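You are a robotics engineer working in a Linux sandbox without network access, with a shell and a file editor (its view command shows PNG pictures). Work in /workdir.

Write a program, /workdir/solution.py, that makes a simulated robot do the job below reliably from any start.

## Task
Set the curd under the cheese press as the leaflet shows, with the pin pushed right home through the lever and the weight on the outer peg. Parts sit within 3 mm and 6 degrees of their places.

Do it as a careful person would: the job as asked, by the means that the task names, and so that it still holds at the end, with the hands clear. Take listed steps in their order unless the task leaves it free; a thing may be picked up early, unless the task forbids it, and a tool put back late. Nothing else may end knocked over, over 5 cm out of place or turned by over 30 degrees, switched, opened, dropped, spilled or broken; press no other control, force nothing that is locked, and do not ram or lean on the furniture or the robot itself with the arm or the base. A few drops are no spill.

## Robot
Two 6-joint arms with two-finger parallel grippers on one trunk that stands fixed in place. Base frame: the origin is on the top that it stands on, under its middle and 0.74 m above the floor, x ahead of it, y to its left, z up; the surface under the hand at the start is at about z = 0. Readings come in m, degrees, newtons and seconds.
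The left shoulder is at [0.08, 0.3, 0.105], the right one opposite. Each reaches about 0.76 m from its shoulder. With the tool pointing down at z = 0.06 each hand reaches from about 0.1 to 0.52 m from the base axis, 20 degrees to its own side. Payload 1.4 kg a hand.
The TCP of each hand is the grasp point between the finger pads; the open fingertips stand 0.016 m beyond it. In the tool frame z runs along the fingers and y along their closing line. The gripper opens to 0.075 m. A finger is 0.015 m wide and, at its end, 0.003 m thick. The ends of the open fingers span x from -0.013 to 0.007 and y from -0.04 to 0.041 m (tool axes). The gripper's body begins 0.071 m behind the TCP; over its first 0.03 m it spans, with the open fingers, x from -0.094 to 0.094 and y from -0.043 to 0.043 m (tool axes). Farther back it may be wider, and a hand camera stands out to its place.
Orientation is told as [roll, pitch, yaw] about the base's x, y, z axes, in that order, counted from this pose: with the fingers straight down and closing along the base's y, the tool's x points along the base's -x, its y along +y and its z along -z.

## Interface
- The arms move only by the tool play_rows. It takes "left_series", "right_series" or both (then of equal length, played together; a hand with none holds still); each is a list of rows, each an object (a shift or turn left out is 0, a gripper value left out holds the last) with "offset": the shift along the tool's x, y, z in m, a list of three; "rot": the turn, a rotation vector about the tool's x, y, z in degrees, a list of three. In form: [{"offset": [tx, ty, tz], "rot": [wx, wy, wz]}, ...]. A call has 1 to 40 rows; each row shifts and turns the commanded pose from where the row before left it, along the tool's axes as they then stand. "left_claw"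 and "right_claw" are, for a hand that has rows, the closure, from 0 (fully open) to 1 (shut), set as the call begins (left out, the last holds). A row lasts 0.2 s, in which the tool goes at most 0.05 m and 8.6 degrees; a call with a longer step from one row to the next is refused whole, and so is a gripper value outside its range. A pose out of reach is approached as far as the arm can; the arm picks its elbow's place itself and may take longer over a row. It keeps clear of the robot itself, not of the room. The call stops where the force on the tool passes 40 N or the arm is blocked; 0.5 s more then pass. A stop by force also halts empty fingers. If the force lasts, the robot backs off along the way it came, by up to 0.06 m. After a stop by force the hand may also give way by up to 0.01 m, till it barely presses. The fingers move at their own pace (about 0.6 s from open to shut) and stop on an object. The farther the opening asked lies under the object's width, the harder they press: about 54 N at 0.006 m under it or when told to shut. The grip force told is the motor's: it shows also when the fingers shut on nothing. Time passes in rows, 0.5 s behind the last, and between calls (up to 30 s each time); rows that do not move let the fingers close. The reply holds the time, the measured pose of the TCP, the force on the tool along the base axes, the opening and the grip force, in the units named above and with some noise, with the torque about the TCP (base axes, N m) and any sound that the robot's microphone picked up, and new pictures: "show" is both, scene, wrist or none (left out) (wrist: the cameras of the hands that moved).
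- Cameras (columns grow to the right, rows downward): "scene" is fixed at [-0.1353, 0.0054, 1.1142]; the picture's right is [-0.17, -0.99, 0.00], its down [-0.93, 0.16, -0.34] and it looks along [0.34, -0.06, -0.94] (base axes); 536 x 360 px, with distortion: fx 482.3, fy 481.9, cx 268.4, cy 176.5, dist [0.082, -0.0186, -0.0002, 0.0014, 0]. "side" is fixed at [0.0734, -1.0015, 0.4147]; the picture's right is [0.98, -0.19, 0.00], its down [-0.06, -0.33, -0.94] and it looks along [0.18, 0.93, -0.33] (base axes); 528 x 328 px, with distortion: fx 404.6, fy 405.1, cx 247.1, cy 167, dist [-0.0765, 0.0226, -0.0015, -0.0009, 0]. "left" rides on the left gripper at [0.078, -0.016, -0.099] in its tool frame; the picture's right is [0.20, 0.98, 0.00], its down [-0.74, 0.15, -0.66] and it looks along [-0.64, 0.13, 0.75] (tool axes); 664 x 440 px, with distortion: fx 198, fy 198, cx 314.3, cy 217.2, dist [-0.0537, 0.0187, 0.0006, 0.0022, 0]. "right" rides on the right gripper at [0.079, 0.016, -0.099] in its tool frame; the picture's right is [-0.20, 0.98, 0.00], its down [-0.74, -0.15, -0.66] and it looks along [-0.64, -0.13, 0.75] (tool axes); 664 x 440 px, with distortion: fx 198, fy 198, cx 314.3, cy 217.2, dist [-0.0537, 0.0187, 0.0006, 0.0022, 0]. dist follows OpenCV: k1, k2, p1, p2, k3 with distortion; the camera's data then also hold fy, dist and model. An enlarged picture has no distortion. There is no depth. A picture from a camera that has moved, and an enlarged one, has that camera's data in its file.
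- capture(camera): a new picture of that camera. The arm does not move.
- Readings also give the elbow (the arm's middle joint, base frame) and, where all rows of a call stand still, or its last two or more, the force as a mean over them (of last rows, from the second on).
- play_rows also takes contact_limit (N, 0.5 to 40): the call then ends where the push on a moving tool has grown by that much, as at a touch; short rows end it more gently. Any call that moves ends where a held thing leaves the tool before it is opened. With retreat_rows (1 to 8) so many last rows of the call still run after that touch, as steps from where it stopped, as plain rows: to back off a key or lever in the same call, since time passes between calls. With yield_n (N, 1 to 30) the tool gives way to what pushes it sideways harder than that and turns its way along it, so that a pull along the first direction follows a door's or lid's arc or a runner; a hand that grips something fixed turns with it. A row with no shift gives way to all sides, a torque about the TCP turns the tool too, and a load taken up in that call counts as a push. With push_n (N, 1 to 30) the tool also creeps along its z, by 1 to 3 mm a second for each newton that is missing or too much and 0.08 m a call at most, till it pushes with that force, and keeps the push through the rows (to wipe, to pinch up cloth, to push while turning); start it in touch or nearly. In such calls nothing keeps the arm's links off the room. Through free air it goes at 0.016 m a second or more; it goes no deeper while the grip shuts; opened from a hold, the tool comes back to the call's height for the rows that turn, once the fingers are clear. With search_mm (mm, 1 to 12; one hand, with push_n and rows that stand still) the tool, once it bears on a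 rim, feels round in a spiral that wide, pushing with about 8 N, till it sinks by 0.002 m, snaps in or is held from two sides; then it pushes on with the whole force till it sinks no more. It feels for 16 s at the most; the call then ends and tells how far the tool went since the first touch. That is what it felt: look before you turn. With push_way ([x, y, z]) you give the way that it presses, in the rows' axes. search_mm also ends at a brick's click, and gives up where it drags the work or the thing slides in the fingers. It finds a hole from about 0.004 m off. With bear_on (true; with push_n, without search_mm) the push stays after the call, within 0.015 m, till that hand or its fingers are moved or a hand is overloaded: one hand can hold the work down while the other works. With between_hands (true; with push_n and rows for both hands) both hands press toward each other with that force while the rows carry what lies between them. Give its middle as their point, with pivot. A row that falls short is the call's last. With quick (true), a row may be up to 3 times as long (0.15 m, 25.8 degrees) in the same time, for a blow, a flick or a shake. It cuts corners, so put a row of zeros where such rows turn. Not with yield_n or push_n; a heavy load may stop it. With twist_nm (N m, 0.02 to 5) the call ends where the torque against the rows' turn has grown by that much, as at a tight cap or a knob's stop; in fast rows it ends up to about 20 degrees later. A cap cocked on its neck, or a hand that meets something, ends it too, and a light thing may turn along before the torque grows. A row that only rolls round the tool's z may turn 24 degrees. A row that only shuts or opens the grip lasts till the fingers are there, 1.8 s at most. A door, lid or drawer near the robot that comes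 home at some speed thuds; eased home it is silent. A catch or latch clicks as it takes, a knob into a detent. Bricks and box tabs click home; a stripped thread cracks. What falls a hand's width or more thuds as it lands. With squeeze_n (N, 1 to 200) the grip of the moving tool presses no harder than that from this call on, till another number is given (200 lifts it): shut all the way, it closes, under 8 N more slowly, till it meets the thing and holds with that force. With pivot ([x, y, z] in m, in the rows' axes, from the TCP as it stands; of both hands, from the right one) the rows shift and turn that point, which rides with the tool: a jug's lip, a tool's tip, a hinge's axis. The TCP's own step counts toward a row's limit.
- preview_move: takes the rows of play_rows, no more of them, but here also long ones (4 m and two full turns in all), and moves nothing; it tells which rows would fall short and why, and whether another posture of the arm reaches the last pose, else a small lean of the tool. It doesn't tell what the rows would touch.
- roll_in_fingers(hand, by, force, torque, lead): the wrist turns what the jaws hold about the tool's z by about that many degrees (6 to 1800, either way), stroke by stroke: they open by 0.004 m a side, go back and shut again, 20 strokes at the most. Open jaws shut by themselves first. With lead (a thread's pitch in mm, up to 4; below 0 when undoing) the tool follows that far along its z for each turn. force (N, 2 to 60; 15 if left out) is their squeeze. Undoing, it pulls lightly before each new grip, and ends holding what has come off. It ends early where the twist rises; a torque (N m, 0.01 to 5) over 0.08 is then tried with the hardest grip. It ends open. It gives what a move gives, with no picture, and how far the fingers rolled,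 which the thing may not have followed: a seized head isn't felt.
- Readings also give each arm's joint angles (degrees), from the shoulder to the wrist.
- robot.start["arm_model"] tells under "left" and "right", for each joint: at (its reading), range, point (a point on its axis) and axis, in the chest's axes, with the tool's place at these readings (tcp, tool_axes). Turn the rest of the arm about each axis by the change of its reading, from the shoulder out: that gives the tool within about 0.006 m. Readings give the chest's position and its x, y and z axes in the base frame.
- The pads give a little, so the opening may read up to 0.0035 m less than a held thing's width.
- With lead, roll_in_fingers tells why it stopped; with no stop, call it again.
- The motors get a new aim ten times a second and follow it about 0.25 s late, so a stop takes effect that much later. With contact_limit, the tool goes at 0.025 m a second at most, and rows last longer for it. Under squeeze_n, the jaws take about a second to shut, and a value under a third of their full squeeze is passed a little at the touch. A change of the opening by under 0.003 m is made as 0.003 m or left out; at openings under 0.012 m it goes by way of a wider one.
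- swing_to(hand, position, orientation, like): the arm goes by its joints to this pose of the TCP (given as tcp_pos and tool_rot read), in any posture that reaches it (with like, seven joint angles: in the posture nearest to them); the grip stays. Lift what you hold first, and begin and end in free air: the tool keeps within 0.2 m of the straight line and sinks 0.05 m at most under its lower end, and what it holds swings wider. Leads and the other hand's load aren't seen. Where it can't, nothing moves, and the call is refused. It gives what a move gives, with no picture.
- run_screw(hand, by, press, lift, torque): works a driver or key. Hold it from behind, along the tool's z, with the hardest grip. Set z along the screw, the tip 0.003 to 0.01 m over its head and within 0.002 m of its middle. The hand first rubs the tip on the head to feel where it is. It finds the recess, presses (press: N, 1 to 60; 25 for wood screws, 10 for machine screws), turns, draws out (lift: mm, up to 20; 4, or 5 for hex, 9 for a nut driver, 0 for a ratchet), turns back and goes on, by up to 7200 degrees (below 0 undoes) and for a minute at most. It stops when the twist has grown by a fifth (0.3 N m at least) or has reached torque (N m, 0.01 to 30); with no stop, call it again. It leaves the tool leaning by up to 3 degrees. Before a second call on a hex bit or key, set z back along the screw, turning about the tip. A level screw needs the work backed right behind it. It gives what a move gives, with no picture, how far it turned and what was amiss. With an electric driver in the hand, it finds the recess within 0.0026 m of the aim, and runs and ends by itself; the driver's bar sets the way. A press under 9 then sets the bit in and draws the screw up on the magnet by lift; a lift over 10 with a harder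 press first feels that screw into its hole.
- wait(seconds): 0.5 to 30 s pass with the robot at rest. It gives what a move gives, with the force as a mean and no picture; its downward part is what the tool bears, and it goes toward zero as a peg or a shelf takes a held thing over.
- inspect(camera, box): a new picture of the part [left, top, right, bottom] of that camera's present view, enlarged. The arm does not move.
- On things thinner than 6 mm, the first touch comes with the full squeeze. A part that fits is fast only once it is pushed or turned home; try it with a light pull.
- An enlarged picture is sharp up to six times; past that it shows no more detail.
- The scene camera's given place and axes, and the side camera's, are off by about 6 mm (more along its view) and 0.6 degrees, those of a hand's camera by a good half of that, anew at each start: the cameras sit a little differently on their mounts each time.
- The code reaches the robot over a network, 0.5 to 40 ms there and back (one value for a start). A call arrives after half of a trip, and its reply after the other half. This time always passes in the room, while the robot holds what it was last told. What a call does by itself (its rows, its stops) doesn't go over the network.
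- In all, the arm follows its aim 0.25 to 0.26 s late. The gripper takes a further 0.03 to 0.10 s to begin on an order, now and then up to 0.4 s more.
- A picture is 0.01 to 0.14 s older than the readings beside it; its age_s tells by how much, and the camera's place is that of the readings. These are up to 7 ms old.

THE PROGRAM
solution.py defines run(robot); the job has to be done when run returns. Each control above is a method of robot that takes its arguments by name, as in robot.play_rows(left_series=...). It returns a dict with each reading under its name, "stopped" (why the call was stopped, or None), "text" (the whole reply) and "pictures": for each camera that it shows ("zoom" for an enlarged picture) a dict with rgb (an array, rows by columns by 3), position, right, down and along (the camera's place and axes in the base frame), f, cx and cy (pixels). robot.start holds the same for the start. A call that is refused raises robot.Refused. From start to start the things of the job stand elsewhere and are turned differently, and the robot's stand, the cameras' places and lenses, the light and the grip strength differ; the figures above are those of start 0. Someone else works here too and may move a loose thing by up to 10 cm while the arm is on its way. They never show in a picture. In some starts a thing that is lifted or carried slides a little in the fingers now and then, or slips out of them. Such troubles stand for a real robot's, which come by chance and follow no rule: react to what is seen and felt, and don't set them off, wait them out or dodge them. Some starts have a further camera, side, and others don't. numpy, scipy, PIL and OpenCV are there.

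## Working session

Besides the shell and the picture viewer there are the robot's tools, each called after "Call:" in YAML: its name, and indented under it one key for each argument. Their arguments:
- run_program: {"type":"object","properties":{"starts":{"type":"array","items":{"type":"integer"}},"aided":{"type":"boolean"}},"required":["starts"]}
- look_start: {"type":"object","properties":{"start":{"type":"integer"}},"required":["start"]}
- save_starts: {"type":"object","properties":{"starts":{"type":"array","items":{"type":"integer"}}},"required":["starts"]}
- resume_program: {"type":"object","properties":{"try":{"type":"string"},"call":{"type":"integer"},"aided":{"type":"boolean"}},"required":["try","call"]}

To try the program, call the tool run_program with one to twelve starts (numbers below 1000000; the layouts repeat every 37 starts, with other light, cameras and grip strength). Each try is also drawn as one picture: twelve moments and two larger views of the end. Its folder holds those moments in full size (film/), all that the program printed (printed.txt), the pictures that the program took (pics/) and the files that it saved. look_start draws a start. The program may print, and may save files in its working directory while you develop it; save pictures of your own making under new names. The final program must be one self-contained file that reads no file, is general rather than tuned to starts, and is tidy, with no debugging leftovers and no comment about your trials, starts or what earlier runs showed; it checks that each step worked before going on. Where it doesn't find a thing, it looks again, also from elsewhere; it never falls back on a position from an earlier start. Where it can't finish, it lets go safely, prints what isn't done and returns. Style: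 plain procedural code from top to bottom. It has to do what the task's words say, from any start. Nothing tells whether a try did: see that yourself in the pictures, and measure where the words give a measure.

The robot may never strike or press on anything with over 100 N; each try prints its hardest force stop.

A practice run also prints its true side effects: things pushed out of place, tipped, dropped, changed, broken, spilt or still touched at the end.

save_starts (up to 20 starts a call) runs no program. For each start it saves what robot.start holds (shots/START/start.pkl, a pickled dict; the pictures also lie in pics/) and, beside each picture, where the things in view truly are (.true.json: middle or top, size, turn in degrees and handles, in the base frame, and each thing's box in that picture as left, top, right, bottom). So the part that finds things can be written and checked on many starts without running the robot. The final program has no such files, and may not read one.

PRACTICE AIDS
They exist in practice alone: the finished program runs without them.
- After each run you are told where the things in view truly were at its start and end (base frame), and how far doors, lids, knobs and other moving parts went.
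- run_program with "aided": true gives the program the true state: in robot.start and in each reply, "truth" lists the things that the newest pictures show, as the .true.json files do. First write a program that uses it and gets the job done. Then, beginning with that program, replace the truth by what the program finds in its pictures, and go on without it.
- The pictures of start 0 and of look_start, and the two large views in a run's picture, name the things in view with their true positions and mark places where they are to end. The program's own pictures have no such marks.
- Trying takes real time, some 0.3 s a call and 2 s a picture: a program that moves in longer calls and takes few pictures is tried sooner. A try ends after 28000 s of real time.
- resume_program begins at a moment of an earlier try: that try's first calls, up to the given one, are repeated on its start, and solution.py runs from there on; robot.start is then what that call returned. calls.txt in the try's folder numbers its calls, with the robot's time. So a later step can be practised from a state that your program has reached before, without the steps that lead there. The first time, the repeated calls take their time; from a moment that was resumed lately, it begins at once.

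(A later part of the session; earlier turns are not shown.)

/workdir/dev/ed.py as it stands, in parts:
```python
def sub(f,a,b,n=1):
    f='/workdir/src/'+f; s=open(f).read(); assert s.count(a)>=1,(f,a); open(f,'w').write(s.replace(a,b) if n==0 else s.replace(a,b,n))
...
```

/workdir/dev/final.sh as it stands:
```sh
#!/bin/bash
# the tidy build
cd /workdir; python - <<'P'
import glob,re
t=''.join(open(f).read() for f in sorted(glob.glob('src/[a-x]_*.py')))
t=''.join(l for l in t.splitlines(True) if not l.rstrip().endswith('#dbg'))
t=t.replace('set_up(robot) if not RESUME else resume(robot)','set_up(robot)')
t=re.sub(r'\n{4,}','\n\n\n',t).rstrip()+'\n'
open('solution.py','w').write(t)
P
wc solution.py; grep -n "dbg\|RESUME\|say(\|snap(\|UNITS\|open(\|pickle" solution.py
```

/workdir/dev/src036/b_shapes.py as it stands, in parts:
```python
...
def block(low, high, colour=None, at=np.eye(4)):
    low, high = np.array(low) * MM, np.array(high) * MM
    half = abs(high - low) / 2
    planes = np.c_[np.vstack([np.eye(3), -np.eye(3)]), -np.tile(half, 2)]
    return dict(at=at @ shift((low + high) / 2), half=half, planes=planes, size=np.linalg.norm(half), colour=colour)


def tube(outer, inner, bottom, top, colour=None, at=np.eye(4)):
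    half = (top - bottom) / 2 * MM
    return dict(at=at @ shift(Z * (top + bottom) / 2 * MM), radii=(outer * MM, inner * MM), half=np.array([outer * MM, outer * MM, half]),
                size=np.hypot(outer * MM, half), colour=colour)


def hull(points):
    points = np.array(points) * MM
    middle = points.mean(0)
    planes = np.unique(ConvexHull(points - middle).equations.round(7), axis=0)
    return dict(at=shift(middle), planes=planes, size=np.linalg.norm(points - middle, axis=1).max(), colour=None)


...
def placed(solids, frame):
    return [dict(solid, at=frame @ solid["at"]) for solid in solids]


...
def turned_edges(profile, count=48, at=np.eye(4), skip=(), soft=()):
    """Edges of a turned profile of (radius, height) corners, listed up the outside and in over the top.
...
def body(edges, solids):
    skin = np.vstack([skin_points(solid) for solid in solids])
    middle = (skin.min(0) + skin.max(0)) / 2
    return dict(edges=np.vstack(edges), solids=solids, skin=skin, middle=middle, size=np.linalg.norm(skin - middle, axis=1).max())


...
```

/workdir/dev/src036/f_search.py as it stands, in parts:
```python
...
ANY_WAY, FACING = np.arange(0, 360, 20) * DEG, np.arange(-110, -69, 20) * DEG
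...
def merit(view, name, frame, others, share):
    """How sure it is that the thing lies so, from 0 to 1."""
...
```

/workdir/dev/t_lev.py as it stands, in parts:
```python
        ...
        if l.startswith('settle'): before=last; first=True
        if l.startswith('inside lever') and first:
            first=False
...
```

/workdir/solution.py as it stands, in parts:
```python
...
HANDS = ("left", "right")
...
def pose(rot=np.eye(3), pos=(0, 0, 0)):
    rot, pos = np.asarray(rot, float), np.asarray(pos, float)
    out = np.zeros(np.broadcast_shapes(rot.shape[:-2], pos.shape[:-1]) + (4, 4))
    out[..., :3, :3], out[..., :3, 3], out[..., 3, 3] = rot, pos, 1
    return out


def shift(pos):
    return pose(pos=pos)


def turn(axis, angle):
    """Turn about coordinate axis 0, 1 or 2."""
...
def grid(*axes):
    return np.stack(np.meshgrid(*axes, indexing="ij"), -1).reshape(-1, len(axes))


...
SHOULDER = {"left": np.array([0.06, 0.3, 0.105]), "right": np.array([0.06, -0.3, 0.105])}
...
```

Call:
run_program:
  starts: [90,91,120,127,74,92,93,112,113,114,115,116]

```text
start 90: the program ran to its end; ended at 608 s after 468 calls; force stops 0; side effects: none; picture: runs/037_start90/film.png
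truly, at the start (base frame, m): whey dish middle [0.416, 0.334, 0.011], turned -86.0 degrees; cheese mould middle [0.229, 0.257, 0.035], turned -170.0 degrees; cheese curd middle [0.094, 0.066, 0.024], turned 26.0 degrees; wooden follower middle [0.17, -0.055, 0.018], turned -48.0 degrees; push rod middle [0.406, -0.371, 0.022], turned 84.0 degrees; press lever middle [0.497, -0.121, 0.021], turned 102.0 degrees; pivot pin middle [0.381, -0.135, 0.01], turned -102.0 degrees; iron weight middle [0.353, -0.267, 0.023], turned -119.0 degrees; lever rest middle [0.474, -0.23, 0.007], turned -86.0 degrees; rod rest middle [0.255, -0.265, 0.01], turned -90.0 degrees; pin rest middle [0.338, -0.158, 0.014], turned -112.0 degrees; curd slate middle [0.275, 0.395, 0.004], turned -90.0 degrees; ripening cheese middle [0.65, -0.315, 0.034], turned -90.0 degrees; ripening cheese middle [0.65, -0.39, 0.034], turned -90.0 degrees; ripening slats middle [0.65, -0.39, 0.007], turned -90.0 degrees; leaflet middle [0.652, 0.128, 0.133], turned -89.0 degrees
truly, at the end (base frame, m): whey dish middle [0.3, 0.065, 0.031], turned -121.0 degrees; cheese mould middle [0.3, 0.066, 0.059], turned 114.0 degrees; cheese curd middle [0.301, 0.067, 0.048], turned 11.0 degrees; wooden follower middle [0.301, 0.065, 0.09], turned -47.0 degrees; push rod middle [0.302, 0.065, 0.116], turned 159.0 degrees; press lever middle [0.301, 0.047, 0.158], turned -90.0 degrees; pivot pin middle [0.293, 0.155, 0.15], turned -90.0 degrees; iron weight middle [0.3, -0.056, 0.182], turned -89.0 degrees
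Trouble: the curd is not where it was
The curd is under the press.

start 91: the program ran to its end; ended at 569 s after 458 calls; force stops 0; side effects: none; picture: runs/037_start91/film.png
truly, at the start (base frame, m): whey dish middle [0.413, 0.249, 0.011], turned 21.0 degrees; cheese mould middle [0.163, 0.085, 0.035], turned -117.0 degrees; cheese curd middle [0.202, 0.179, 0.024], turned -105.0 degrees; wooden follower middle [0.255, -0.426, 0.018], turned -130.0 degrees; push rod middle [0.184, -0.003, 0.022], turned 88.0 degrees; press lever middle [0.472, -0.105, 0.028], turned 91.0 degrees; pivot pin middle [0.354, -0.154, 0.01], turned -73.0 degrees; iron weight middle [0.221, -0.202, 0.023], turned 83.0 degrees; lever rest middle [0.44, -0.281, 0.007], turned -99.0 degrees; pin rest middle [0.35, -0.225, 0.014], turned -90.0 degrees; curd slate middle [0.275, 0.345, 0.004], turned -90.0 degrees; rod rest middle [0.255, -0.315, 0.01], turned -90.0 degrees; ripening cheese middle [0.65, -0.365, 0.034], turned -90.0 degrees; ripening cheese middle [0.65, -0.44, 0.034], turned -90.0 degrees; ripening slats middle [0.65, -0.44, 0.007], turned -90.0 degrees; ripening cheese middle [0.65, -0.515, 0.034], turned -90.0 degrees
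truly, at the end (base frame, m): whey dish middle [0.3, 0.014, 0.031], turned -9.0 degrees; cheese mould middle [0.3, 0.015, 0.059], turned -119.0 degrees; cheese curd middle [0.301, 0.015, 0.048], turned -120.0 degrees; wooden follower middle [0.3, 0.015, 0.09], turned -41.0 degrees; push rod middle [0.3, 0.014, 0.116], turned 73.0 degrees; press lever middle [0.301, -0.003, 0.158], turned -90.0 degrees; pivot pin middle [0.292, 0.105, 0.15], turned -89.0 degrees; iron weight middle [0.3, -0.107, 0.182], turned 53.0 degrees
The curd is under the press.

start 120: the program ran to its end; ended at 495 s after 400 calls; force stops 0; side effects: none; picture: runs/037_start120/film.png
truly, at the start (base frame, m): whey dish middle [0.396, 0.17, 0.011], turned 93.0 degrees; cheese mould middle [0.184, 0.279, 0.035], turned -178.0 degrees; cheese curd middle [0.104, 0.079, 0.024], turned -152.0 degrees; wooden follower middle [0.03, -0.167, 0.018], turned -53.0 degrees; push rod middle [0.139, -0.096, 0.022], turned 160.0 degrees; press lever middle [0.442, -0.062, 0.021], turned -87.0 degrees; pivot pin middle [0.332, -0.103, 0.01], turned 147.0 degrees; iron weight middle [0.32, -0.293, 0.023], turned -57.0 degrees; lever rest middle [0.402, -0.179, 0.007], turned -92.0 degrees; pin rest middle [0.3, -0.175, 0.014], turned -90.0 degrees; ripening cheese middle [0.6, -0.315, 0.034], turned -90.0 degrees; rod rest middle [0.205, -0.265, 0.01], turned -90.0 degrees; curd slate middle [0.225, 0.395, 0.004], turned -90.0 degrees; ripening cheese middle [0.6, -0.39, 0.034], turned -90.0 degrees; ripening slats middle [0.6, -0.39, 0.007], turned -90.0 degrees; ripening cheese middle [0.6, -0.465, 0.034], turned -90.0 degrees
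truly, at the end (base frame, m): whey dish middle [0.25, 0.065, 0.031], turned -27.0 degrees; cheese mould middle [0.251, 0.066, 0.059], turned -59.0 degrees; cheese curd middle [0.252, 0.067, 0.048], turned 178.0 degrees; wooden follower middle [0.249, 0.065, 0.09], turned -173.0 degrees; push rod middle [0.249, 0.065, 0.116], turned 160.0 degrees; press lever middle [0.25, 0.047, 0.158], turned -90.0 degrees; pivot pin middle [0.242, 0.155, 0.15], turned -90.0 degrees; iron weight middle [0.25, -0.057, 0.182], turned 18.0 degrees
The curd is under the press.

start 127: the program ran to its end; ended at 573 s after 447 calls; force stops 0; side effects: none; picture: runs/037_start127/film.png
truly, at the start (base frame, m): whey dish middle [0.416, 0.334, 0.011], turned -86.0 degrees; cheese mould middle [0.229, 0.257, 0.035], turned -170.0 degrees; cheese curd middle [0.094, 0.066, 0.024], turned 26.0 degrees; wooden follower middle [0.17, -0.055, 0.018], turned -48.0 degrees; push rod middle [0.406, -0.371, 0.022], turned 84.0 degrees; press lever middle [0.497, -0.121, 0.021], turned 102.0 degrees; pivot pin middle [0.381, -0.135, 0.01], turned -102.0 degrees; iron weight middle [0.353, -0.267, 0.023], turned -119.0 degrees; lever rest middle [0.474, -0.23, 0.007], turned -86.0 degrees; rod rest middle [0.255, -0.265, 0.01], turned -90.0 degrees; pin rest middle [0.338, -0.158, 0.014], turned -112.0 degrees; curd slate middle [0.275, 0.395, 0.004], turned -90.0 degrees; ripening cheese middle [0.65, -0.315, 0.034], turned -90.0 degrees; ripening cheese middle [0.65, -0.39, 0.034], turned -90.0 degrees; ripening slats middle [0.65, -0.39, 0.007], turned -90.0 degrees; leaflet middle [0.652, 0.128, 0.133], turned -89.0 degrees
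truly, at the end (base frame, m): whey dish middle [0.3, 0.065, 0.031], turned -122.0 degrees; cheese mould middle [0.3, 0.066, 0.059], turned 115.0 degrees; cheese curd middle [0.302, 0.066, 0.048], turned 116.0 degrees; wooden follower middle [0.301, 0.065, 0.09], turned 42.0 degrees; push rod middle [0.301, 0.066, 0.116], turned 159.0 degrees; press lever middle [0.301, 0.047, 0.158], turned -90.0 degrees; pivot pin middle [0.292, 0.155, 0.15], turned -89.0 degrees; iron weight middle [0.3, -0.056, 0.182], turned -89.0 degrees
The curd is under the press.

start 74: the program ran to its end; ended at 484 s after 395 calls; force stops 0; side effects: none; picture: runs/037_start74/film.png
truly, at the start (base frame, m): whey dish middle [0.366, 0.279, 0.011], turned 107.0 degrees; cheese mould middle [0.405, -0.037, 0.035], turned 160.0 degrees; cheese curd middle [0.247, 0.169, 0.031], turned 98.0 degrees; wooden follower middle [0.09, -0.454, 0.018], turned 125.0 degrees; push rod middle [0.137, -0.185, 0.022], turned -126.0 degrees; press lever middle [0.446, -0.326, 0.035], turned -69.0 degrees; pivot pin middle [0.318, -0.195, 0.01], turned -40.0 degrees; iron weight middle [0.284, -0.349, 0.023], turned -163.0 degrees; lever rest middle [0.447, -0.328, 0.007], turned -69.0 degrees; pin rest middle [0.3, -0.275, 0.014], turned -90.0 degrees; rod rest middle [0.205, -0.365, 0.01], turned -90.0 degrees; curd slate middle [0.208, 0.183, 0.004], turned -63.0 degrees; ripening cheese middle [0.6, -0.415, 0.034], turned -90.0 degrees; leaflet middle [0.589, 0.1, 0.133], turned -85.0 degrees; ripening cheese middle [0.6, -0.49, 0.034], turned -90.0 degrees; ripening slats middle [0.6, -0.49, 0.007], turned -90.0 degrees
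truly, at the end (base frame, m): whey dish middle [0.25, -0.034, 0.031], turned 61.0 degrees; cheese mould middle [0.25, -0.035, 0.059], turned -156.0 degrees; cheese curd middle [0.25, -0.036, 0.048], turned 142.0 degrees; wooden follower middle [0.25, -0.035, 0.09], turned -25.0 degrees; push rod middle [0.25, -0.036, 0.116], turned 174.0 degrees; press lever middle [0.25, -0.053, 0.158], turned -90.0 degrees; pivot pin middle [0.242, 0.055, 0.15], turned -90.0 degrees; iron weight middle [0.25, -0.157, 0.182], turned -88.0 degrees
The curd is under the press.

start 92: the program ran to its end; ended at 617 s after 486 calls; force stops 0; side effects: none; picture: runs/037_start92/film.png
truly, at the start (base frame, m): whey dish middle [0.156, 0.049, 0.011], turned 0.0 degrees; cheese mould middle [0.463, -0.184, 0.035], turned -173.0 degrees; cheese curd middle [0.37, 0.122, 0.024], turned 100.0 degrees; wooden follower middle [0.157, -0.231, 0.018], turned -138.0 degrees; push rod middle [0.163, -0.471, 0.022], turned -127.0 degrees; press lever middle [0.514, -0.506, 0.021], turned -84.0 degrees; pivot pin middle [0.293, -0.412, 0.01], turned 34.0 degrees; iron weight middle [0.357, -0.55, 0.023], turned 91.0 degrees; rod rest middle [0.255, -0.515, 0.01], turned -90.0 degrees; curd slate middle [0.275, 0.145, 0.004], turned -90.0 degrees; pin rest middle [0.317, -0.382, 0.014], turned -95.0 degrees; lever rest middle [0.445, -0.5, 0.007], turned -90.0 degrees
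truly, at the end (base frame, m): whey dish middle [0.3, -0.186, 0.031], turned -32.0 degrees; cheese mould middle [0.3, -0.186, 0.059], turned -114.0 degrees; cheese curd middle [0.301, -0.185, 0.048], turned 70.0 degrees; wooden follower middle [0.299, -0.185, 0.09], turned 42.0 degrees; push rod middle [0.299, -0.186, 0.116], turned -82.0 degrees; press lever middle [0.3, -0.203, 0.158], turned -90.0 degrees; pivot pin middle [0.293, -0.095, 0.15], turned -90.0 degrees; iron weight middle [0.3, -0.307, 0.182], turned 135.0 degrees
The curd is under the press.

start 93: the program ran to its end; ended at 506 s after 419 calls; force stops 0; side effects: none; picture: runs/037_start93/film.png
truly, at the start (base frame, m): whey dish middle [0.411, 0.295, 0.011], turned -116.0 degrees; cheese mould middle [0.152, 0.078, 0.035], turned 115.0 degrees; cheese curd middle [0.176, 0.239, 0.024], turned 80.0 degrees; wooden follower middle [0.472, 0.069, 0.018], turned 92.0 degrees; push rod middle [0.398, -0.104, 0.022], turned -37.0 degrees; press lever middle [0.426, -0.346, 0.031], turned -108.0 degrees; pivot pin middle [0.464, -0.098, 0.01], turned 14.0 degrees; iron weight middle [0.234, -0.183, 0.023], turned -7.0 degrees; lever rest middle [0.399, -0.305, 0.007], turned -97.0 degrees; pin rest middle [0.35, -0.175, 0.014], turned -90.0 degrees; rod rest middle [0.255, -0.265, 0.01], turned -90.0 degrees; curd slate middle [0.275, 0.395, 0.004], turned -90.0 degrees; ripening cheese middle [0.65, -0.315, 0.034], turned -90.0 degrees; ripening cheese middle [0.65, -0.39, 0.034], turned -90.0 degrees; ripening slats middle [0.65, -0.39, 0.007], turned -90.0 degrees; ripening cheese middle [0.65, -0.465, 0.034], turned -90.0 degrees
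truly, at the end (base frame, m): whey dish middle [0.299, 0.066, 0.031], turned -151.0 degrees; cheese mould middle [0.3, 0.065, 0.059], turned -68.0 degrees; cheese curd middle [0.302, 0.065, 0.048], turned 46.0 degrees; wooden follower middle [0.3, 0.065, 0.09], turned 107.0 degrees; push rod middle [0.301, 0.065, 0.116], turned -7.0 degrees; press lever middle [0.301, 0.047, 0.158], turned -90.0 degrees; pivot pin middle [0.292, 0.155, 0.15], turned -89.0 degrees; iron weight middle [0.3, -0.056, 0.182], turned -37.0 degrees
The curd is under the press.

start 112: the program ran to its end; ended at 523 s after 402 calls; force stops 0; side effects: none; picture: runs/037_start112/film.png
truly, at the start (base frame, m): whey dish middle [0.131, 0.133, 0.011], turned 6.0 degrees; cheese mould middle [0.154, -0.115, 0.035], turned -61.0 degrees; cheese curd middle [0.209, 0.368, 0.029], turned -110.0 degrees; wooden follower middle [0.158, -0.308, 0.018], turned 152.0 degrees; push rod middle [0.172, -0.003, 0.022], turned 17.0 degrees; press lever middle [0.461, -0.301, 0.035], turned -83.0 degrees; pivot pin middle [0.327, -0.314, 0.01], turned -24.0 degrees; iron weight middle [0.359, -0.448, 0.023], turned 143.0 degrees; lever rest middle [0.461, -0.304, 0.007], turned -83.0 degrees; pin rest middle [0.35, -0.225, 0.014], turned -90.0 degrees; rod rest middle [0.255, -0.315, 0.01], turned -90.0 degrees; curd slate middle [0.262, 0.363, 0.004], turned -90.0 degrees; ripening cheese middle [0.65, -0.365, 0.034], turned -90.0 degrees; ripening cheese middle [0.65, -0.44, 0.034], turned -90.0 degrees; ripening slats middle [0.65, -0.44, 0.007], turned -90.0 degrees; leaflet middle [0.612, 0.062, 0.133], turned -87.0 degrees
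truly, at the end (base frame, m): whey dish middle [0.299, 0.016, 0.031], turned 4.0 degrees; cheese mould middle [0.299, 0.016, 0.059], turned -91.0 degrees; cheese curd middle [0.301, 0.016, 0.048], turned 93.0 degrees; wooden follower middle [0.299, 0.016, 0.09], turned 165.0 degrees; push rod middle [0.298, 0.016, 0.116], turned 3.0 degrees; press lever middle [0.301, -0.003, 0.158], turned -90.0 degrees; pivot pin middle [0.292, 0.105, 0.15], turned -90.0 degrees; iron weight middle [0.3, -0.106, 0.182], turned -143.0 degrees
The curd is under the press.

start 113: the program ran to its end; ended at 569 s after 470 calls; force stops 0; side effects: none; picture: runs/037_start113/film.png
truly, at the start (base frame, m): whey dish middle [0.396, 0.253, 0.011], turned 70.0 degrees; cheese mould middle [0.346, 0.131, 0.035], turned 158.0 degrees; cheese curd middle [0.092, 0.104, 0.024], turned -61.0 degrees; wooden follower middle [0.152, -0.141, 0.018], turned 131.0 degrees; push rod middle [0.155, -0.489, 0.022], turned -29.0 degrees; press lever middle [0.556, -0.384, 0.026], turned 1.0 degrees; pivot pin middle [0.299, -0.32, 0.01], turned 1.0 degrees; iron weight middle [0.337, -0.528, 0.023], turned -130.0 degrees; pin rest middle [0.35, -0.325, 0.014], turned -90.0 degrees; curd slate middle [0.275, 0.245, 0.004], turned -90.0 degrees; lever rest middle [0.479, -0.417, 0.007], turned -84.0 degrees; rod rest middle [0.255, -0.415, 0.01], turned -90.0 degrees; leaflet middle [0.575, -0.065, 0.133], turned -101.0 degrees; ripening cheese middle [0.65, -0.465, 0.034], turned -90.0 degrees; ripening cheese middle [0.65, -0.54, 0.034], turned -90.0 degrees; ripening slats middle [0.65, -0.54, 0.007], turned -90.0 degrees
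truly, at the end (base frame, m): whey dish middle [0.299, -0.085, 0.031], turned -5.0 degrees; cheese mould middle [0.3, -0.085, 0.059], turned -82.0 degrees; cheese curd middle [0.302, -0.085, 0.048], turned -123.0 degrees; wooden follower middle [0.299, -0.085, 0.09], turned 84.0 degrees; push rod middle [0.299, -0.085, 0.116], turned 61.0 degrees; press lever middle [0.299, -0.103, 0.158], turned -90.0 degrees; pivot pin middle [0.292, 0.005, 0.15], turned -89.0 degrees; iron weight middle [0.3, -0.207, 0.182], turned -71.0 degrees
The curd is under the press.

start 114: the program ran to its end; ended at 549 s after 425 calls; force stops 0; side effects: none; picture: runs/037_start114/film.png
truly, at the start (base frame, m): whey dish middle [0.412, 0.277, 0.011], turned -5.0 degrees; cheese mould middle [0.465, 0.023, 0.035], turned -73.0 degrees; cheese curd middle [0.132, 0.15, 0.024], turned -3.0 degrees; wooden follower middle [0.168, 0.011, 0.018], turned 17.0 degrees; push rod middle [0.133, -0.08, 0.022], turned 125.0 degrees; press lever middle [0.473, -0.23, 0.033], turned 96.0 degrees; pivot pin middle [0.427, -0.357, 0.015], turned -121.0 degrees; iron weight middle [0.17, -0.244, 0.023], turned -17.0 degrees; lever rest middle [0.454, -0.287, 0.007], turned -84.0 degrees; pin rest middle [0.35, -0.175, 0.014], turned -90.0 degrees; rod rest middle [0.255, -0.265, 0.01], turned -90.0 degrees; curd slate middle [0.275, 0.395, 0.004], turned -90.0 degrees; ripening cheese middle [0.65, -0.315, 0.034], turned -90.0 degrees; ripening cheese middle [0.65, -0.39, 0.034], turned -90.0 degrees; leaflet middle [0.64, 0.135, 0.133], turned -86.0 degrees; ripening slats middle [0.65, -0.39, 0.007], turned -90.0 degrees
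truly, at the end (base frame, m): whey dish middle [0.3, 0.066, 0.031], turned -111.0 degrees; cheese mould middle [0.3, 0.066, 0.059], turned -73.0 degrees; cheese curd middle [0.301, 0.066, 0.048], turned 26.0 degrees; wooden follower middle [0.3, 0.066, 0.09], turned 108.0 degrees; push rod middle [0.3, 0.065, 0.116], turned 155.0 degrees; press lever middle [0.3, 0.047, 0.158], turned -90.0 degrees; pivot pin middle [0.292, 0.155, 0.15], turned 90.0 degrees; iron weight middle [0.301, -0.057, 0.182], turned 58.0 degrees
Trouble: stopped in row 6 (left hand): the held thing left the tool; the commanded pose is now the measured one
The curd is under the press.

start 115: the program ran to its end; ended at 507 s after 401 calls; force stops 0; side effects: none; picture: runs/037_start115/film.png
truly, at the start (base frame, m): whey dish middle [0.434, -0.104, 0.011], turned -94.0 degrees; cheese mould middle [0.384, 0.162, 0.035], turned -169.0 degrees; cheese curd middle [0.303, 0.336, 0.024], turned 34.0 degrees; wooden follower middle [0.333, -0.422, 0.018], turned -57.0 degrees; push rod middle [0.568, -0.278, 0.022], turned 160.0 degrees; press lever middle [0.45, -0.419, 0.035], turned -97.0 degrees; pivot pin middle [0.365, -0.261, 0.01], turned 57.0 degrees; iron weight middle [0.208, -0.301, 0.023], turned 106.0 degrees; pin rest middle [0.35, -0.325, 0.014], turned -90.0 degrees; lever rest middle [0.45, -0.421, 0.007], turned -97.0 degrees; curd slate middle [0.275, 0.245, 0.004], turned -90.0 degrees; rod rest middle [0.255, -0.415, 0.01], turned -90.0 degrees; ripening cheese middle [0.65, -0.465, 0.034], turned -90.0 degrees; ripening cheese middle [0.65, -0.54, 0.034], turned -90.0 degrees; leaflet middle [0.647, 0.026, 0.133], turned -89.0 degrees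; ripening slats middle [0.65, -0.54, 0.007], turned -90.0 degrees
truly, at the end (base frame, m): whey dish middle [0.299, -0.085, 0.031], turned -37.0 degrees; cheese mould middle [0.299, -0.084, 0.059], turned 161.0 degrees; cheese curd middle [0.301, -0.084, 0.048], turned 63.0 degrees; wooden follower middle [0.299, -0.084, 0.09], turned 33.0 degrees; push rod middle [0.299, -0.084, 0.116], turned -155.0 degrees; press lever middle [0.3, -0.103, 0.158], turned -90.0 degrees; pivot pin middle [0.293, 0.005, 0.15], turned -90.0 degrees; iron weight middle [0.299, -0.205, 0.182], turned -179.0 degrees
The curd is under the press.

start 116: the program ran to its end; ended at 500 s after 388 calls; force stops 0; side effects: none; picture: runs/037_start116/film.png
truly, at the start (base frame, m): whey dish middle [0.402, 0.128, 0.011], turned 104.0 degrees; cheese mould middle [0.186, 0.069, 0.035], turned -93.0 degrees; cheese curd middle [0.133, 0.153, 0.024], turned -67.0 degrees; wooden follower middle [0.135, -0.182, 0.018], turned -136.0 degrees; push rod middle [0.229, -0.497, 0.022], turned 118.0 degrees; press lever middle [0.448, -0.444, 0.035], turned -89.0 degrees; pivot pin middle [0.382, -0.164, 0.008], turned -14.0 degrees; iron weight middle [0.331, -0.412, 0.023], turned -163.0 degrees; pin rest middle [0.35, -0.325, 0.014], turned -90.0 degrees; curd slate middle [0.275, 0.245, 0.004], turned -90.0 degrees; lever rest middle [0.448, -0.446, 0.007], turned -89.0 degrees; rod rest middle [0.255, -0.415, 0.01], turned -90.0 degrees; leaflet middle [0.623, -0.107, 0.133], turned -81.0 degrees; ripening cheese middle [0.65, -0.465, 0.034], turned -90.0 degrees; ripening cheese middle [0.65, -0.54, 0.034], turned -90.0 degrees; ripening slats middle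 [0.65, -0.54, 0.007], turned -90.0 degrees
truly, at the end (base frame, m): whey dish middle [0.3, -0.085, 0.031], turned 147.0 degrees; cheese mould middle [0.299, -0.085, 0.059], turned -93.0 degrees; cheese curd middle [0.301, -0.085, 0.048], turned -112.0 degrees; wooden follower middle [0.299, -0.085, 0.09], turned 164.0 degrees; push rod middle [0.298, -0.085, 0.116], turned -152.0 degrees; press lever middle [0.301, -0.103, 0.158], turned -90.0 degrees; pivot pin middle [0.292, 0.005, 0.15], turned 90.0 degrees; iron weight middle [0.3, -0.206, 0.182], turned -119.0 degrees
The curd is under the press.
```

```bash
cd /workdir; for d in runs/037_*; do echo -n "$(basename $d): "; grep -h "swung" $d/log.txt | tr -s ' ' | tr '\n' ' '; echo -n " | "; grep -h "^inside lever" $d/log.txt | tr -s ' ' | sed 's/inside lever//' | tr '\n' ' '; echo -n " | "; grep -h "^seated pin" $d/log.txt | tr -s ' '| tr '\n' ' '; echo; done; grep -n "" src/[a-x]_*.py | awk -F: '{l=$0; sub(/^[^:]*:[^:]*:/,"",l); if (length(l)>140 && l !~ /#dbg/) print $1":"$2": "l}'
```

```text
037_start112:  swung 0.71 0.65 [ 0. 0. -0.2 0.4 0.1 -0. ]  |  [3.7 3.7 1. ]  [0.9 0.8 0.3]  | seated pin [0.7 0.8 1.7] 
037_start113:  swung 0.69 0.71 [-0.2 -0. -0.1 -0. -0.1 -1.1]  |  [2.3 3.2 0.8]  [0.6 0.5 0.2]  | seated pin [1.3 2. 1.5] 
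037_start114:  swung 0.67 0.66 [-0.1 -0.2 0.5 0.5 0.1 -0. ]  |  [2.3 3.2 0.7]  [1.5 0.5 0.5]  | seated pin [0.4 1.4 1.9] 
037_start115:  swung 0.68 0.62 [-0.3 0.1 0.1 0.6 0. -0.2]  |  [2.8 3.7 0.6]  [1. 1.4 0.3]  | seated pin [0.4 1.1 1.5] 
037_start116:  swung 0.61 0.61 [ 0.2 -0.4 0.1 0.2 0. -0.1]  |  [0.7 3.4 0.3]  [0.4 0.4 0.1]  | seated pin [0.7 1.7 1.2] 
037_start120:  swung 0.77 0.79 [ 0. -0. 0.1 0.5 0.1 -0.2]  |  [3.5 2.7 1. ]  [0.6 1.3 0.2]  | seated pin [0.7 1. 1.5] 
037_start127:  swung 0.67 0.66 [ 0.1 -0.4 -0.2 0.5 0.1 0.1]  |  [0.9 3.6 0.1]  [0.9 0.6 0.4]  | seated pin [0.4 1.7 1.9] 
037_start74:  swung 0.69 0.69 [-0.3 -0.3 -0.7 0.3 0.1 -0.3]  |  [1.7 2.5 0.5]  [-0.2 0.4 0.4]  | seated pin [0.6 1. 1.6] 
037_start90:  swung 0.63 0.62 [-0.1 -0.3 0.1 0.6 0.1 0.3]  |  [1.4 4.4 0.3]  [-0.7 2.2 0.7]  | seated pin [0.5 1.1 1.7] 
037_start91:  swung 0.68 0.68 [-0. -0.4 -0.2 0.1 -0. -0.1]  |  [0.3 3.8 0.2]  [1.2 1.3 0.5]  | seated pin [0.7 1. 1.7] 
037_start92:  swung 0.66 0.52 [ 0.1 0.2 -0.1 -1.4 -0.1 -1.4]  |  [2.9 4.3 0.6]  [5.3 1.3 2.6]  [2. 3.7 0.8]  [2. 0.4 1. ]  | seated pin [0.3 1.5 1.6] 
037_start93:  swung 0.75 0.68 [-0.1 0.2 -0.1 0.5 0.1 0. ]  |  [0.1 2.6 0.3]  [-0.3 1.5 0.2]  | seated pin [0.3 2.1 1.9] 
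src/b_shapes.py:145:     return [turned_edges([(radius + 1, face), (radius, face), (radius - 1, face - 1)], 20, at @ turn(0, side * np.pi / 2)) for side in (1, -1)]
src/b_shapes.py:189:     return body([moved_edges(np.vstack(edges), lean)], sheet + [block((-205, 10, 0), (205, 190, 3)), block((-205, 110, 0), (205, 190, 180))])
src/b_shapes.py:201:     "dish": body([turned_edges([(0, 0), (49.8, 0), (49.8, 19.2), (49.8, 21.8), (47.4, 21.8), (47.4, 19.4), (47.4, 3.7), (34.7, 3.7), (34.7, 9.7),
src/b_shapes.py:203:                  [tube(47.4, 0, 0, 3.7, "grey"), tube(49.8, 47.4, 0, 21.8), tube(34.7, 30.8, 3.7, 8, "grey"), tube(34.7, 32.5, 8, 9.7, "grey")]),
src/b_shapes.py:208:     "follower": body([turned_edges([(0, 0), (24.5, 0), (26, 1.5), (26, 11), (25.2, 12.2), (12, 12.2), (12, 36), (8.1, 36), (6.6, 34.5), (6.6, 20)])],
src/b_shapes.py:209:                      [tube(26, 0, 1.5, 11, "wood"), tube(24.5, 0, 0, 12.2, "wood"), tube(12, 8.1, 12, 36, "wood"), tube(8.5, 6.6, 12, 34.5)]),
src/b_shapes.py:210:     "rod": body([turned_edges([(0, 0), (4.1, 0), (6, 1), (6, 13.8), (9, 13.8), (9, 37.8), (12, 37.8), (12, 43), (11, 44), (0, 44)], 32, skip=(3, 5))],
src/b_shapes.py:214:     "pin": body([turned_edges([(0, -20), (8.5, -20), (9.9, -18.7), (9.9, 0), (4, 0), (4, 43.3), (2.3, 47.3), (0, 47.3)], 24, skip=(4, 5), soft=(2,))],
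src/b_shapes.py:220:     "pin rest": blocks_body([((-22, -35, 0), (22, 35, 5)), ((-11, 5, 5), (-6, 28, 27)), ((6, 5, 5), (11, 28, 27)), ((-5, -20, 5), (5, -12, 13))], "white"),
src/b_shapes.py:221:     "rod rest": body([block_edges((-25, -25, 0), (25, 25, 5), (10, 10, 0)), turned_edges([(0, 5), (14, 5), (14, 20), (6.5, 20), (6.5, 5)], 32)],
src/b_shapes.py:236: BASES = [solid for hand in HANDS for solid in placed([hull(np.vstack([grid((-35, 35), (-100, 100), [0]), grid((-35, 35), (-45, 45), [120])]))],
src/f_search.py:32:     "lever": sum([lying("lever", turn(*how), spins=ANY_WAY) for how in ((0, 0), (0, 70 * DEG), (0, -70 * DEG), (1, 5 * DEG), (1, -5 * DEG))], []),
src/f_search.py:187:     """The likeliest pose of a thing that lies in one of these ways at one of the places, on the table or the given ground, and its merit."""
src/f_search.py:208:         coloured = np.any([sample(mask, pixels(view, np.pad(places, ((0, 0), (0, 1))) + z * Z)) for z in np.arange(0.01, 0.12, 0.01)], axis=0)
src/i_plan.py:132:     routes = np.stack([lowest, lowest @ shift(-retreat / 2 * Z), lowest @ shift(-retreat * Z), shift(0.022 * np.outer(1 - rocks, Z)) @ hover, hover], 2)
```

```bash
cd /workdir/dev; ./final.sh; cp ../solution.py /tmp/before.py; python - <<'E'
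from ed import *
b='b_shapes.py'
sub(b,'''    return [turned_edges([(radius + 1, face), (radius, face), (radius - 1, face - 1)], 20, at @ turn(0, side * np.pi / 2)) for side in (1, -1)]''',
'''    return [turned_edges([(radius + 1, face), (radius, face), (radius - 1, face - 1)], 20, at @ turn(0, side * np.pi / 2))
            for side in (1, -1)]''')
sub(b,'''lean)], sheet + [block((-205, 10, 0)''','''lean)],
                sheet + [block((-205, 10, 0)''')
sub(b,'''(47.4, 3.7), (34.7, 3.7), (34.7, 9.7),
                                (32.5, 9.7)''','''(47.4, 3.7), (34.7, 3.7),
                                (34.7, 9.7), (32.5, 9.7)''')
sub(b,'''tube(34.7, 30.8, 3.7, 8, "grey"), tube(34.7, 32.5''','''tube(34.7, 30.8, 3.7, 8, "grey"),
                  tube(34.7, 32.5''')
sub(b,'''(12, 12.2), (12, 36), (8.1, 36)''','''(12, 12.2), (12, 36),
                                    (8.1, 36)''')
sub(b,'''tube(12, 8.1, 12, 36, "wood"), tube(8.5''','''tube(12, 8.1, 12, 36, "wood"),
                      tube(8.5''')
sub(b,'''(11, 44), (0, 44)], 32, skip''','''(11, 44), (0, 44)],
                              32, skip''')
sub(b,'''(2.3, 47.3), (0, 47.3)], 24, skip''','''(2.3, 47.3), (0, 47.3)],
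                              24, skip''')
sub(b,'''((6, 5, 5), (11, 28, 27)), ((-5''','''((6, 5, 5), (11, 28, 27)),
                             ((-5''')
sub(b,'''(10, 10, 0)), turned_edges([(0, 5)''','''(10, 10, 0)),
                      turned_edges([(0, 5)''')
sub(b,'''BASES = [solid for hand in HANDS for solid in placed([hull(np.vstack([grid((-35, 35), (-100, 100), [0]), grid((-35, 35), (-45, 45), [120])]))],
                                                     shift(SHOULDER[hand] * (1, 1, 0)))]''',
'''BASES = [solid for hand in HANDS
         for solid in placed([hull(np.vstack([grid((-35, 35), (-100, 100), [0]), grid((-35, 35), (-45, 45), [120])]))],
                             shift(SHOULDER[hand] * (1, 1, 0)))]''')
f='f_search.py'
sub(f,'''spins=ANY_WAY) for how in ((0, 0)''','''spins=ANY_WAY)
                  for how in ((0, 0)''')
sub(f,'''"""The likeliest pose of a thing that lies in one of these ways at one of the places, on the table or the given ground, and its merit."""''',
'''"""Search for a thing that lies in one of these ways at one of the places, on the table or the given ground.

    Gives the best find's merit and pose.
    """''')
sub(f,'''+ z * Z)) for z in np.arange(0.01, 0.12''','''+ z * Z))
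                           for z in np.arange(0.01, 0.12''')
sub('i_plan.py','''lowest @ shift(-retreat * Z), shift(0.022''','''lowest @ shift(-retreat * Z),
                       shift(0.022''')
E
./final.sh; cd ..; python - <<'E'
import ast
def norm(f):
    t=ast.parse(open(f).read())
    for n in ast.walk(t):
        if isinstance(n,(ast.FunctionDef,ast.Module)) and ast.get_docstring(n): n.body=n.body[1:]
    return ast.dump(t)
print(norm('/tmp/before.py')==norm('solution.py'))
t=open('solution.py').read(); print(max(len(l) for l in t.splitlines()))
import solution
E
grep -n "#" solution.py | grep -v "# ------" | cut -c1-170; tail -32 solution.py; cp solution.py dev/final1.py; rm -rf __pycache__
```

```text
  2159  14516 109998 solution.py
  2175  14519 110288 solution.py
True
139
108:# Joints: base yaw, shoulder, elbow, wrist pitch, wrist side (0 in the arm's plane), roll.
153:# A solid is a block, a tube or a convex hull. An edge sample is a row of
154:# point, tangent, the two faces' normals, rounding radius, and side (for a cylinder's outline).
389:# The mast with the robot's head and the arms' feet, in the base frame.
395:# The robot keeps its hands out of the whole hull round an arm's foot and column.
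439:# A view is a pinhole picture with its camera's pose ("at") and the solids that may hide things in it.
611:# An arm's errors are its joint offsets, its joints' give under gravity, its camera's mount and its foot.
757:# The way from ready to leaning back out of the scene camera's view; its rows straddle the base axis.
960:# Ranges of brightness, red over green and green over blue, as logarithms relative to the bare table.
1199:# The room that the arms may use, about the press.
1533:    if name == "lever":  # it may have swung in the fork
1542:    # The play in the stack's joints is used to keep it over the middle of the press.
1605:# Tool poses, in the pin's frame, at which the shut fingertips meet the back of its head.
1608:# The lever goes in level or, where the hand cannot rise so high, with this share of its way made by rocking on the rod.
1611:# How the weight moves as the lever takes its load.
1706:    if name == "pin":  # seen end on, the camera cannot tell how it points
1931:    # The lever comes down clear of the fork's back wall, and goes up to that wall at the bottom.
1941:        if name == "lever":  # should its nose bear on a cheek of the fork, a sweep to both sides lets it drop in
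2031:                if name == "lever":  # the fork and the rod hold it more closely than one view can tell
            arm["shunned"].append((arm["aim"], 25 * MM, 0.7))
        arm["aim"] = None


def finish(cell):
    """Let go of whatever is still held, as low as it goes, and take the hands clear."""
    for arm in cell["arms"].values():
        try:
            if arm["held"]:
                feel_to(cell, arm, shift(-tool_pose(arm)[2, 3] * Z) @ tool_pose(arm), 14)
                let_go(cell, arm)
            park(cell, arm)
        except (Trouble, ValueError, cell["robot"].Refused) as trouble:
            note_trouble(cell, trouble)


def run(robot):
    cell = set_up(robot)
    attempts = [0] * (len(PARTS) + 1)
    while attempts[len(cell["fitted"])] < MOST_ATTEMPTS + 3:
        attempts[len(cell["fitted"])] += 1
        try:
            recover(cell)
            if next_part(cell) is None or max(attempts) > MOST_ATTEMPTS:
                break
            get_bearings(cell)
            next_step(cell)
        except (Trouble, ValueError, robot.Refused) as trouble:
            note_trouble(cell, trouble)
    finish(cell)
    missing = [name for name in PARTS if name not in cell["fitted"]]
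    print("Not done: " + ", ".join(missing) if missing else "The curd is under the press.")
```

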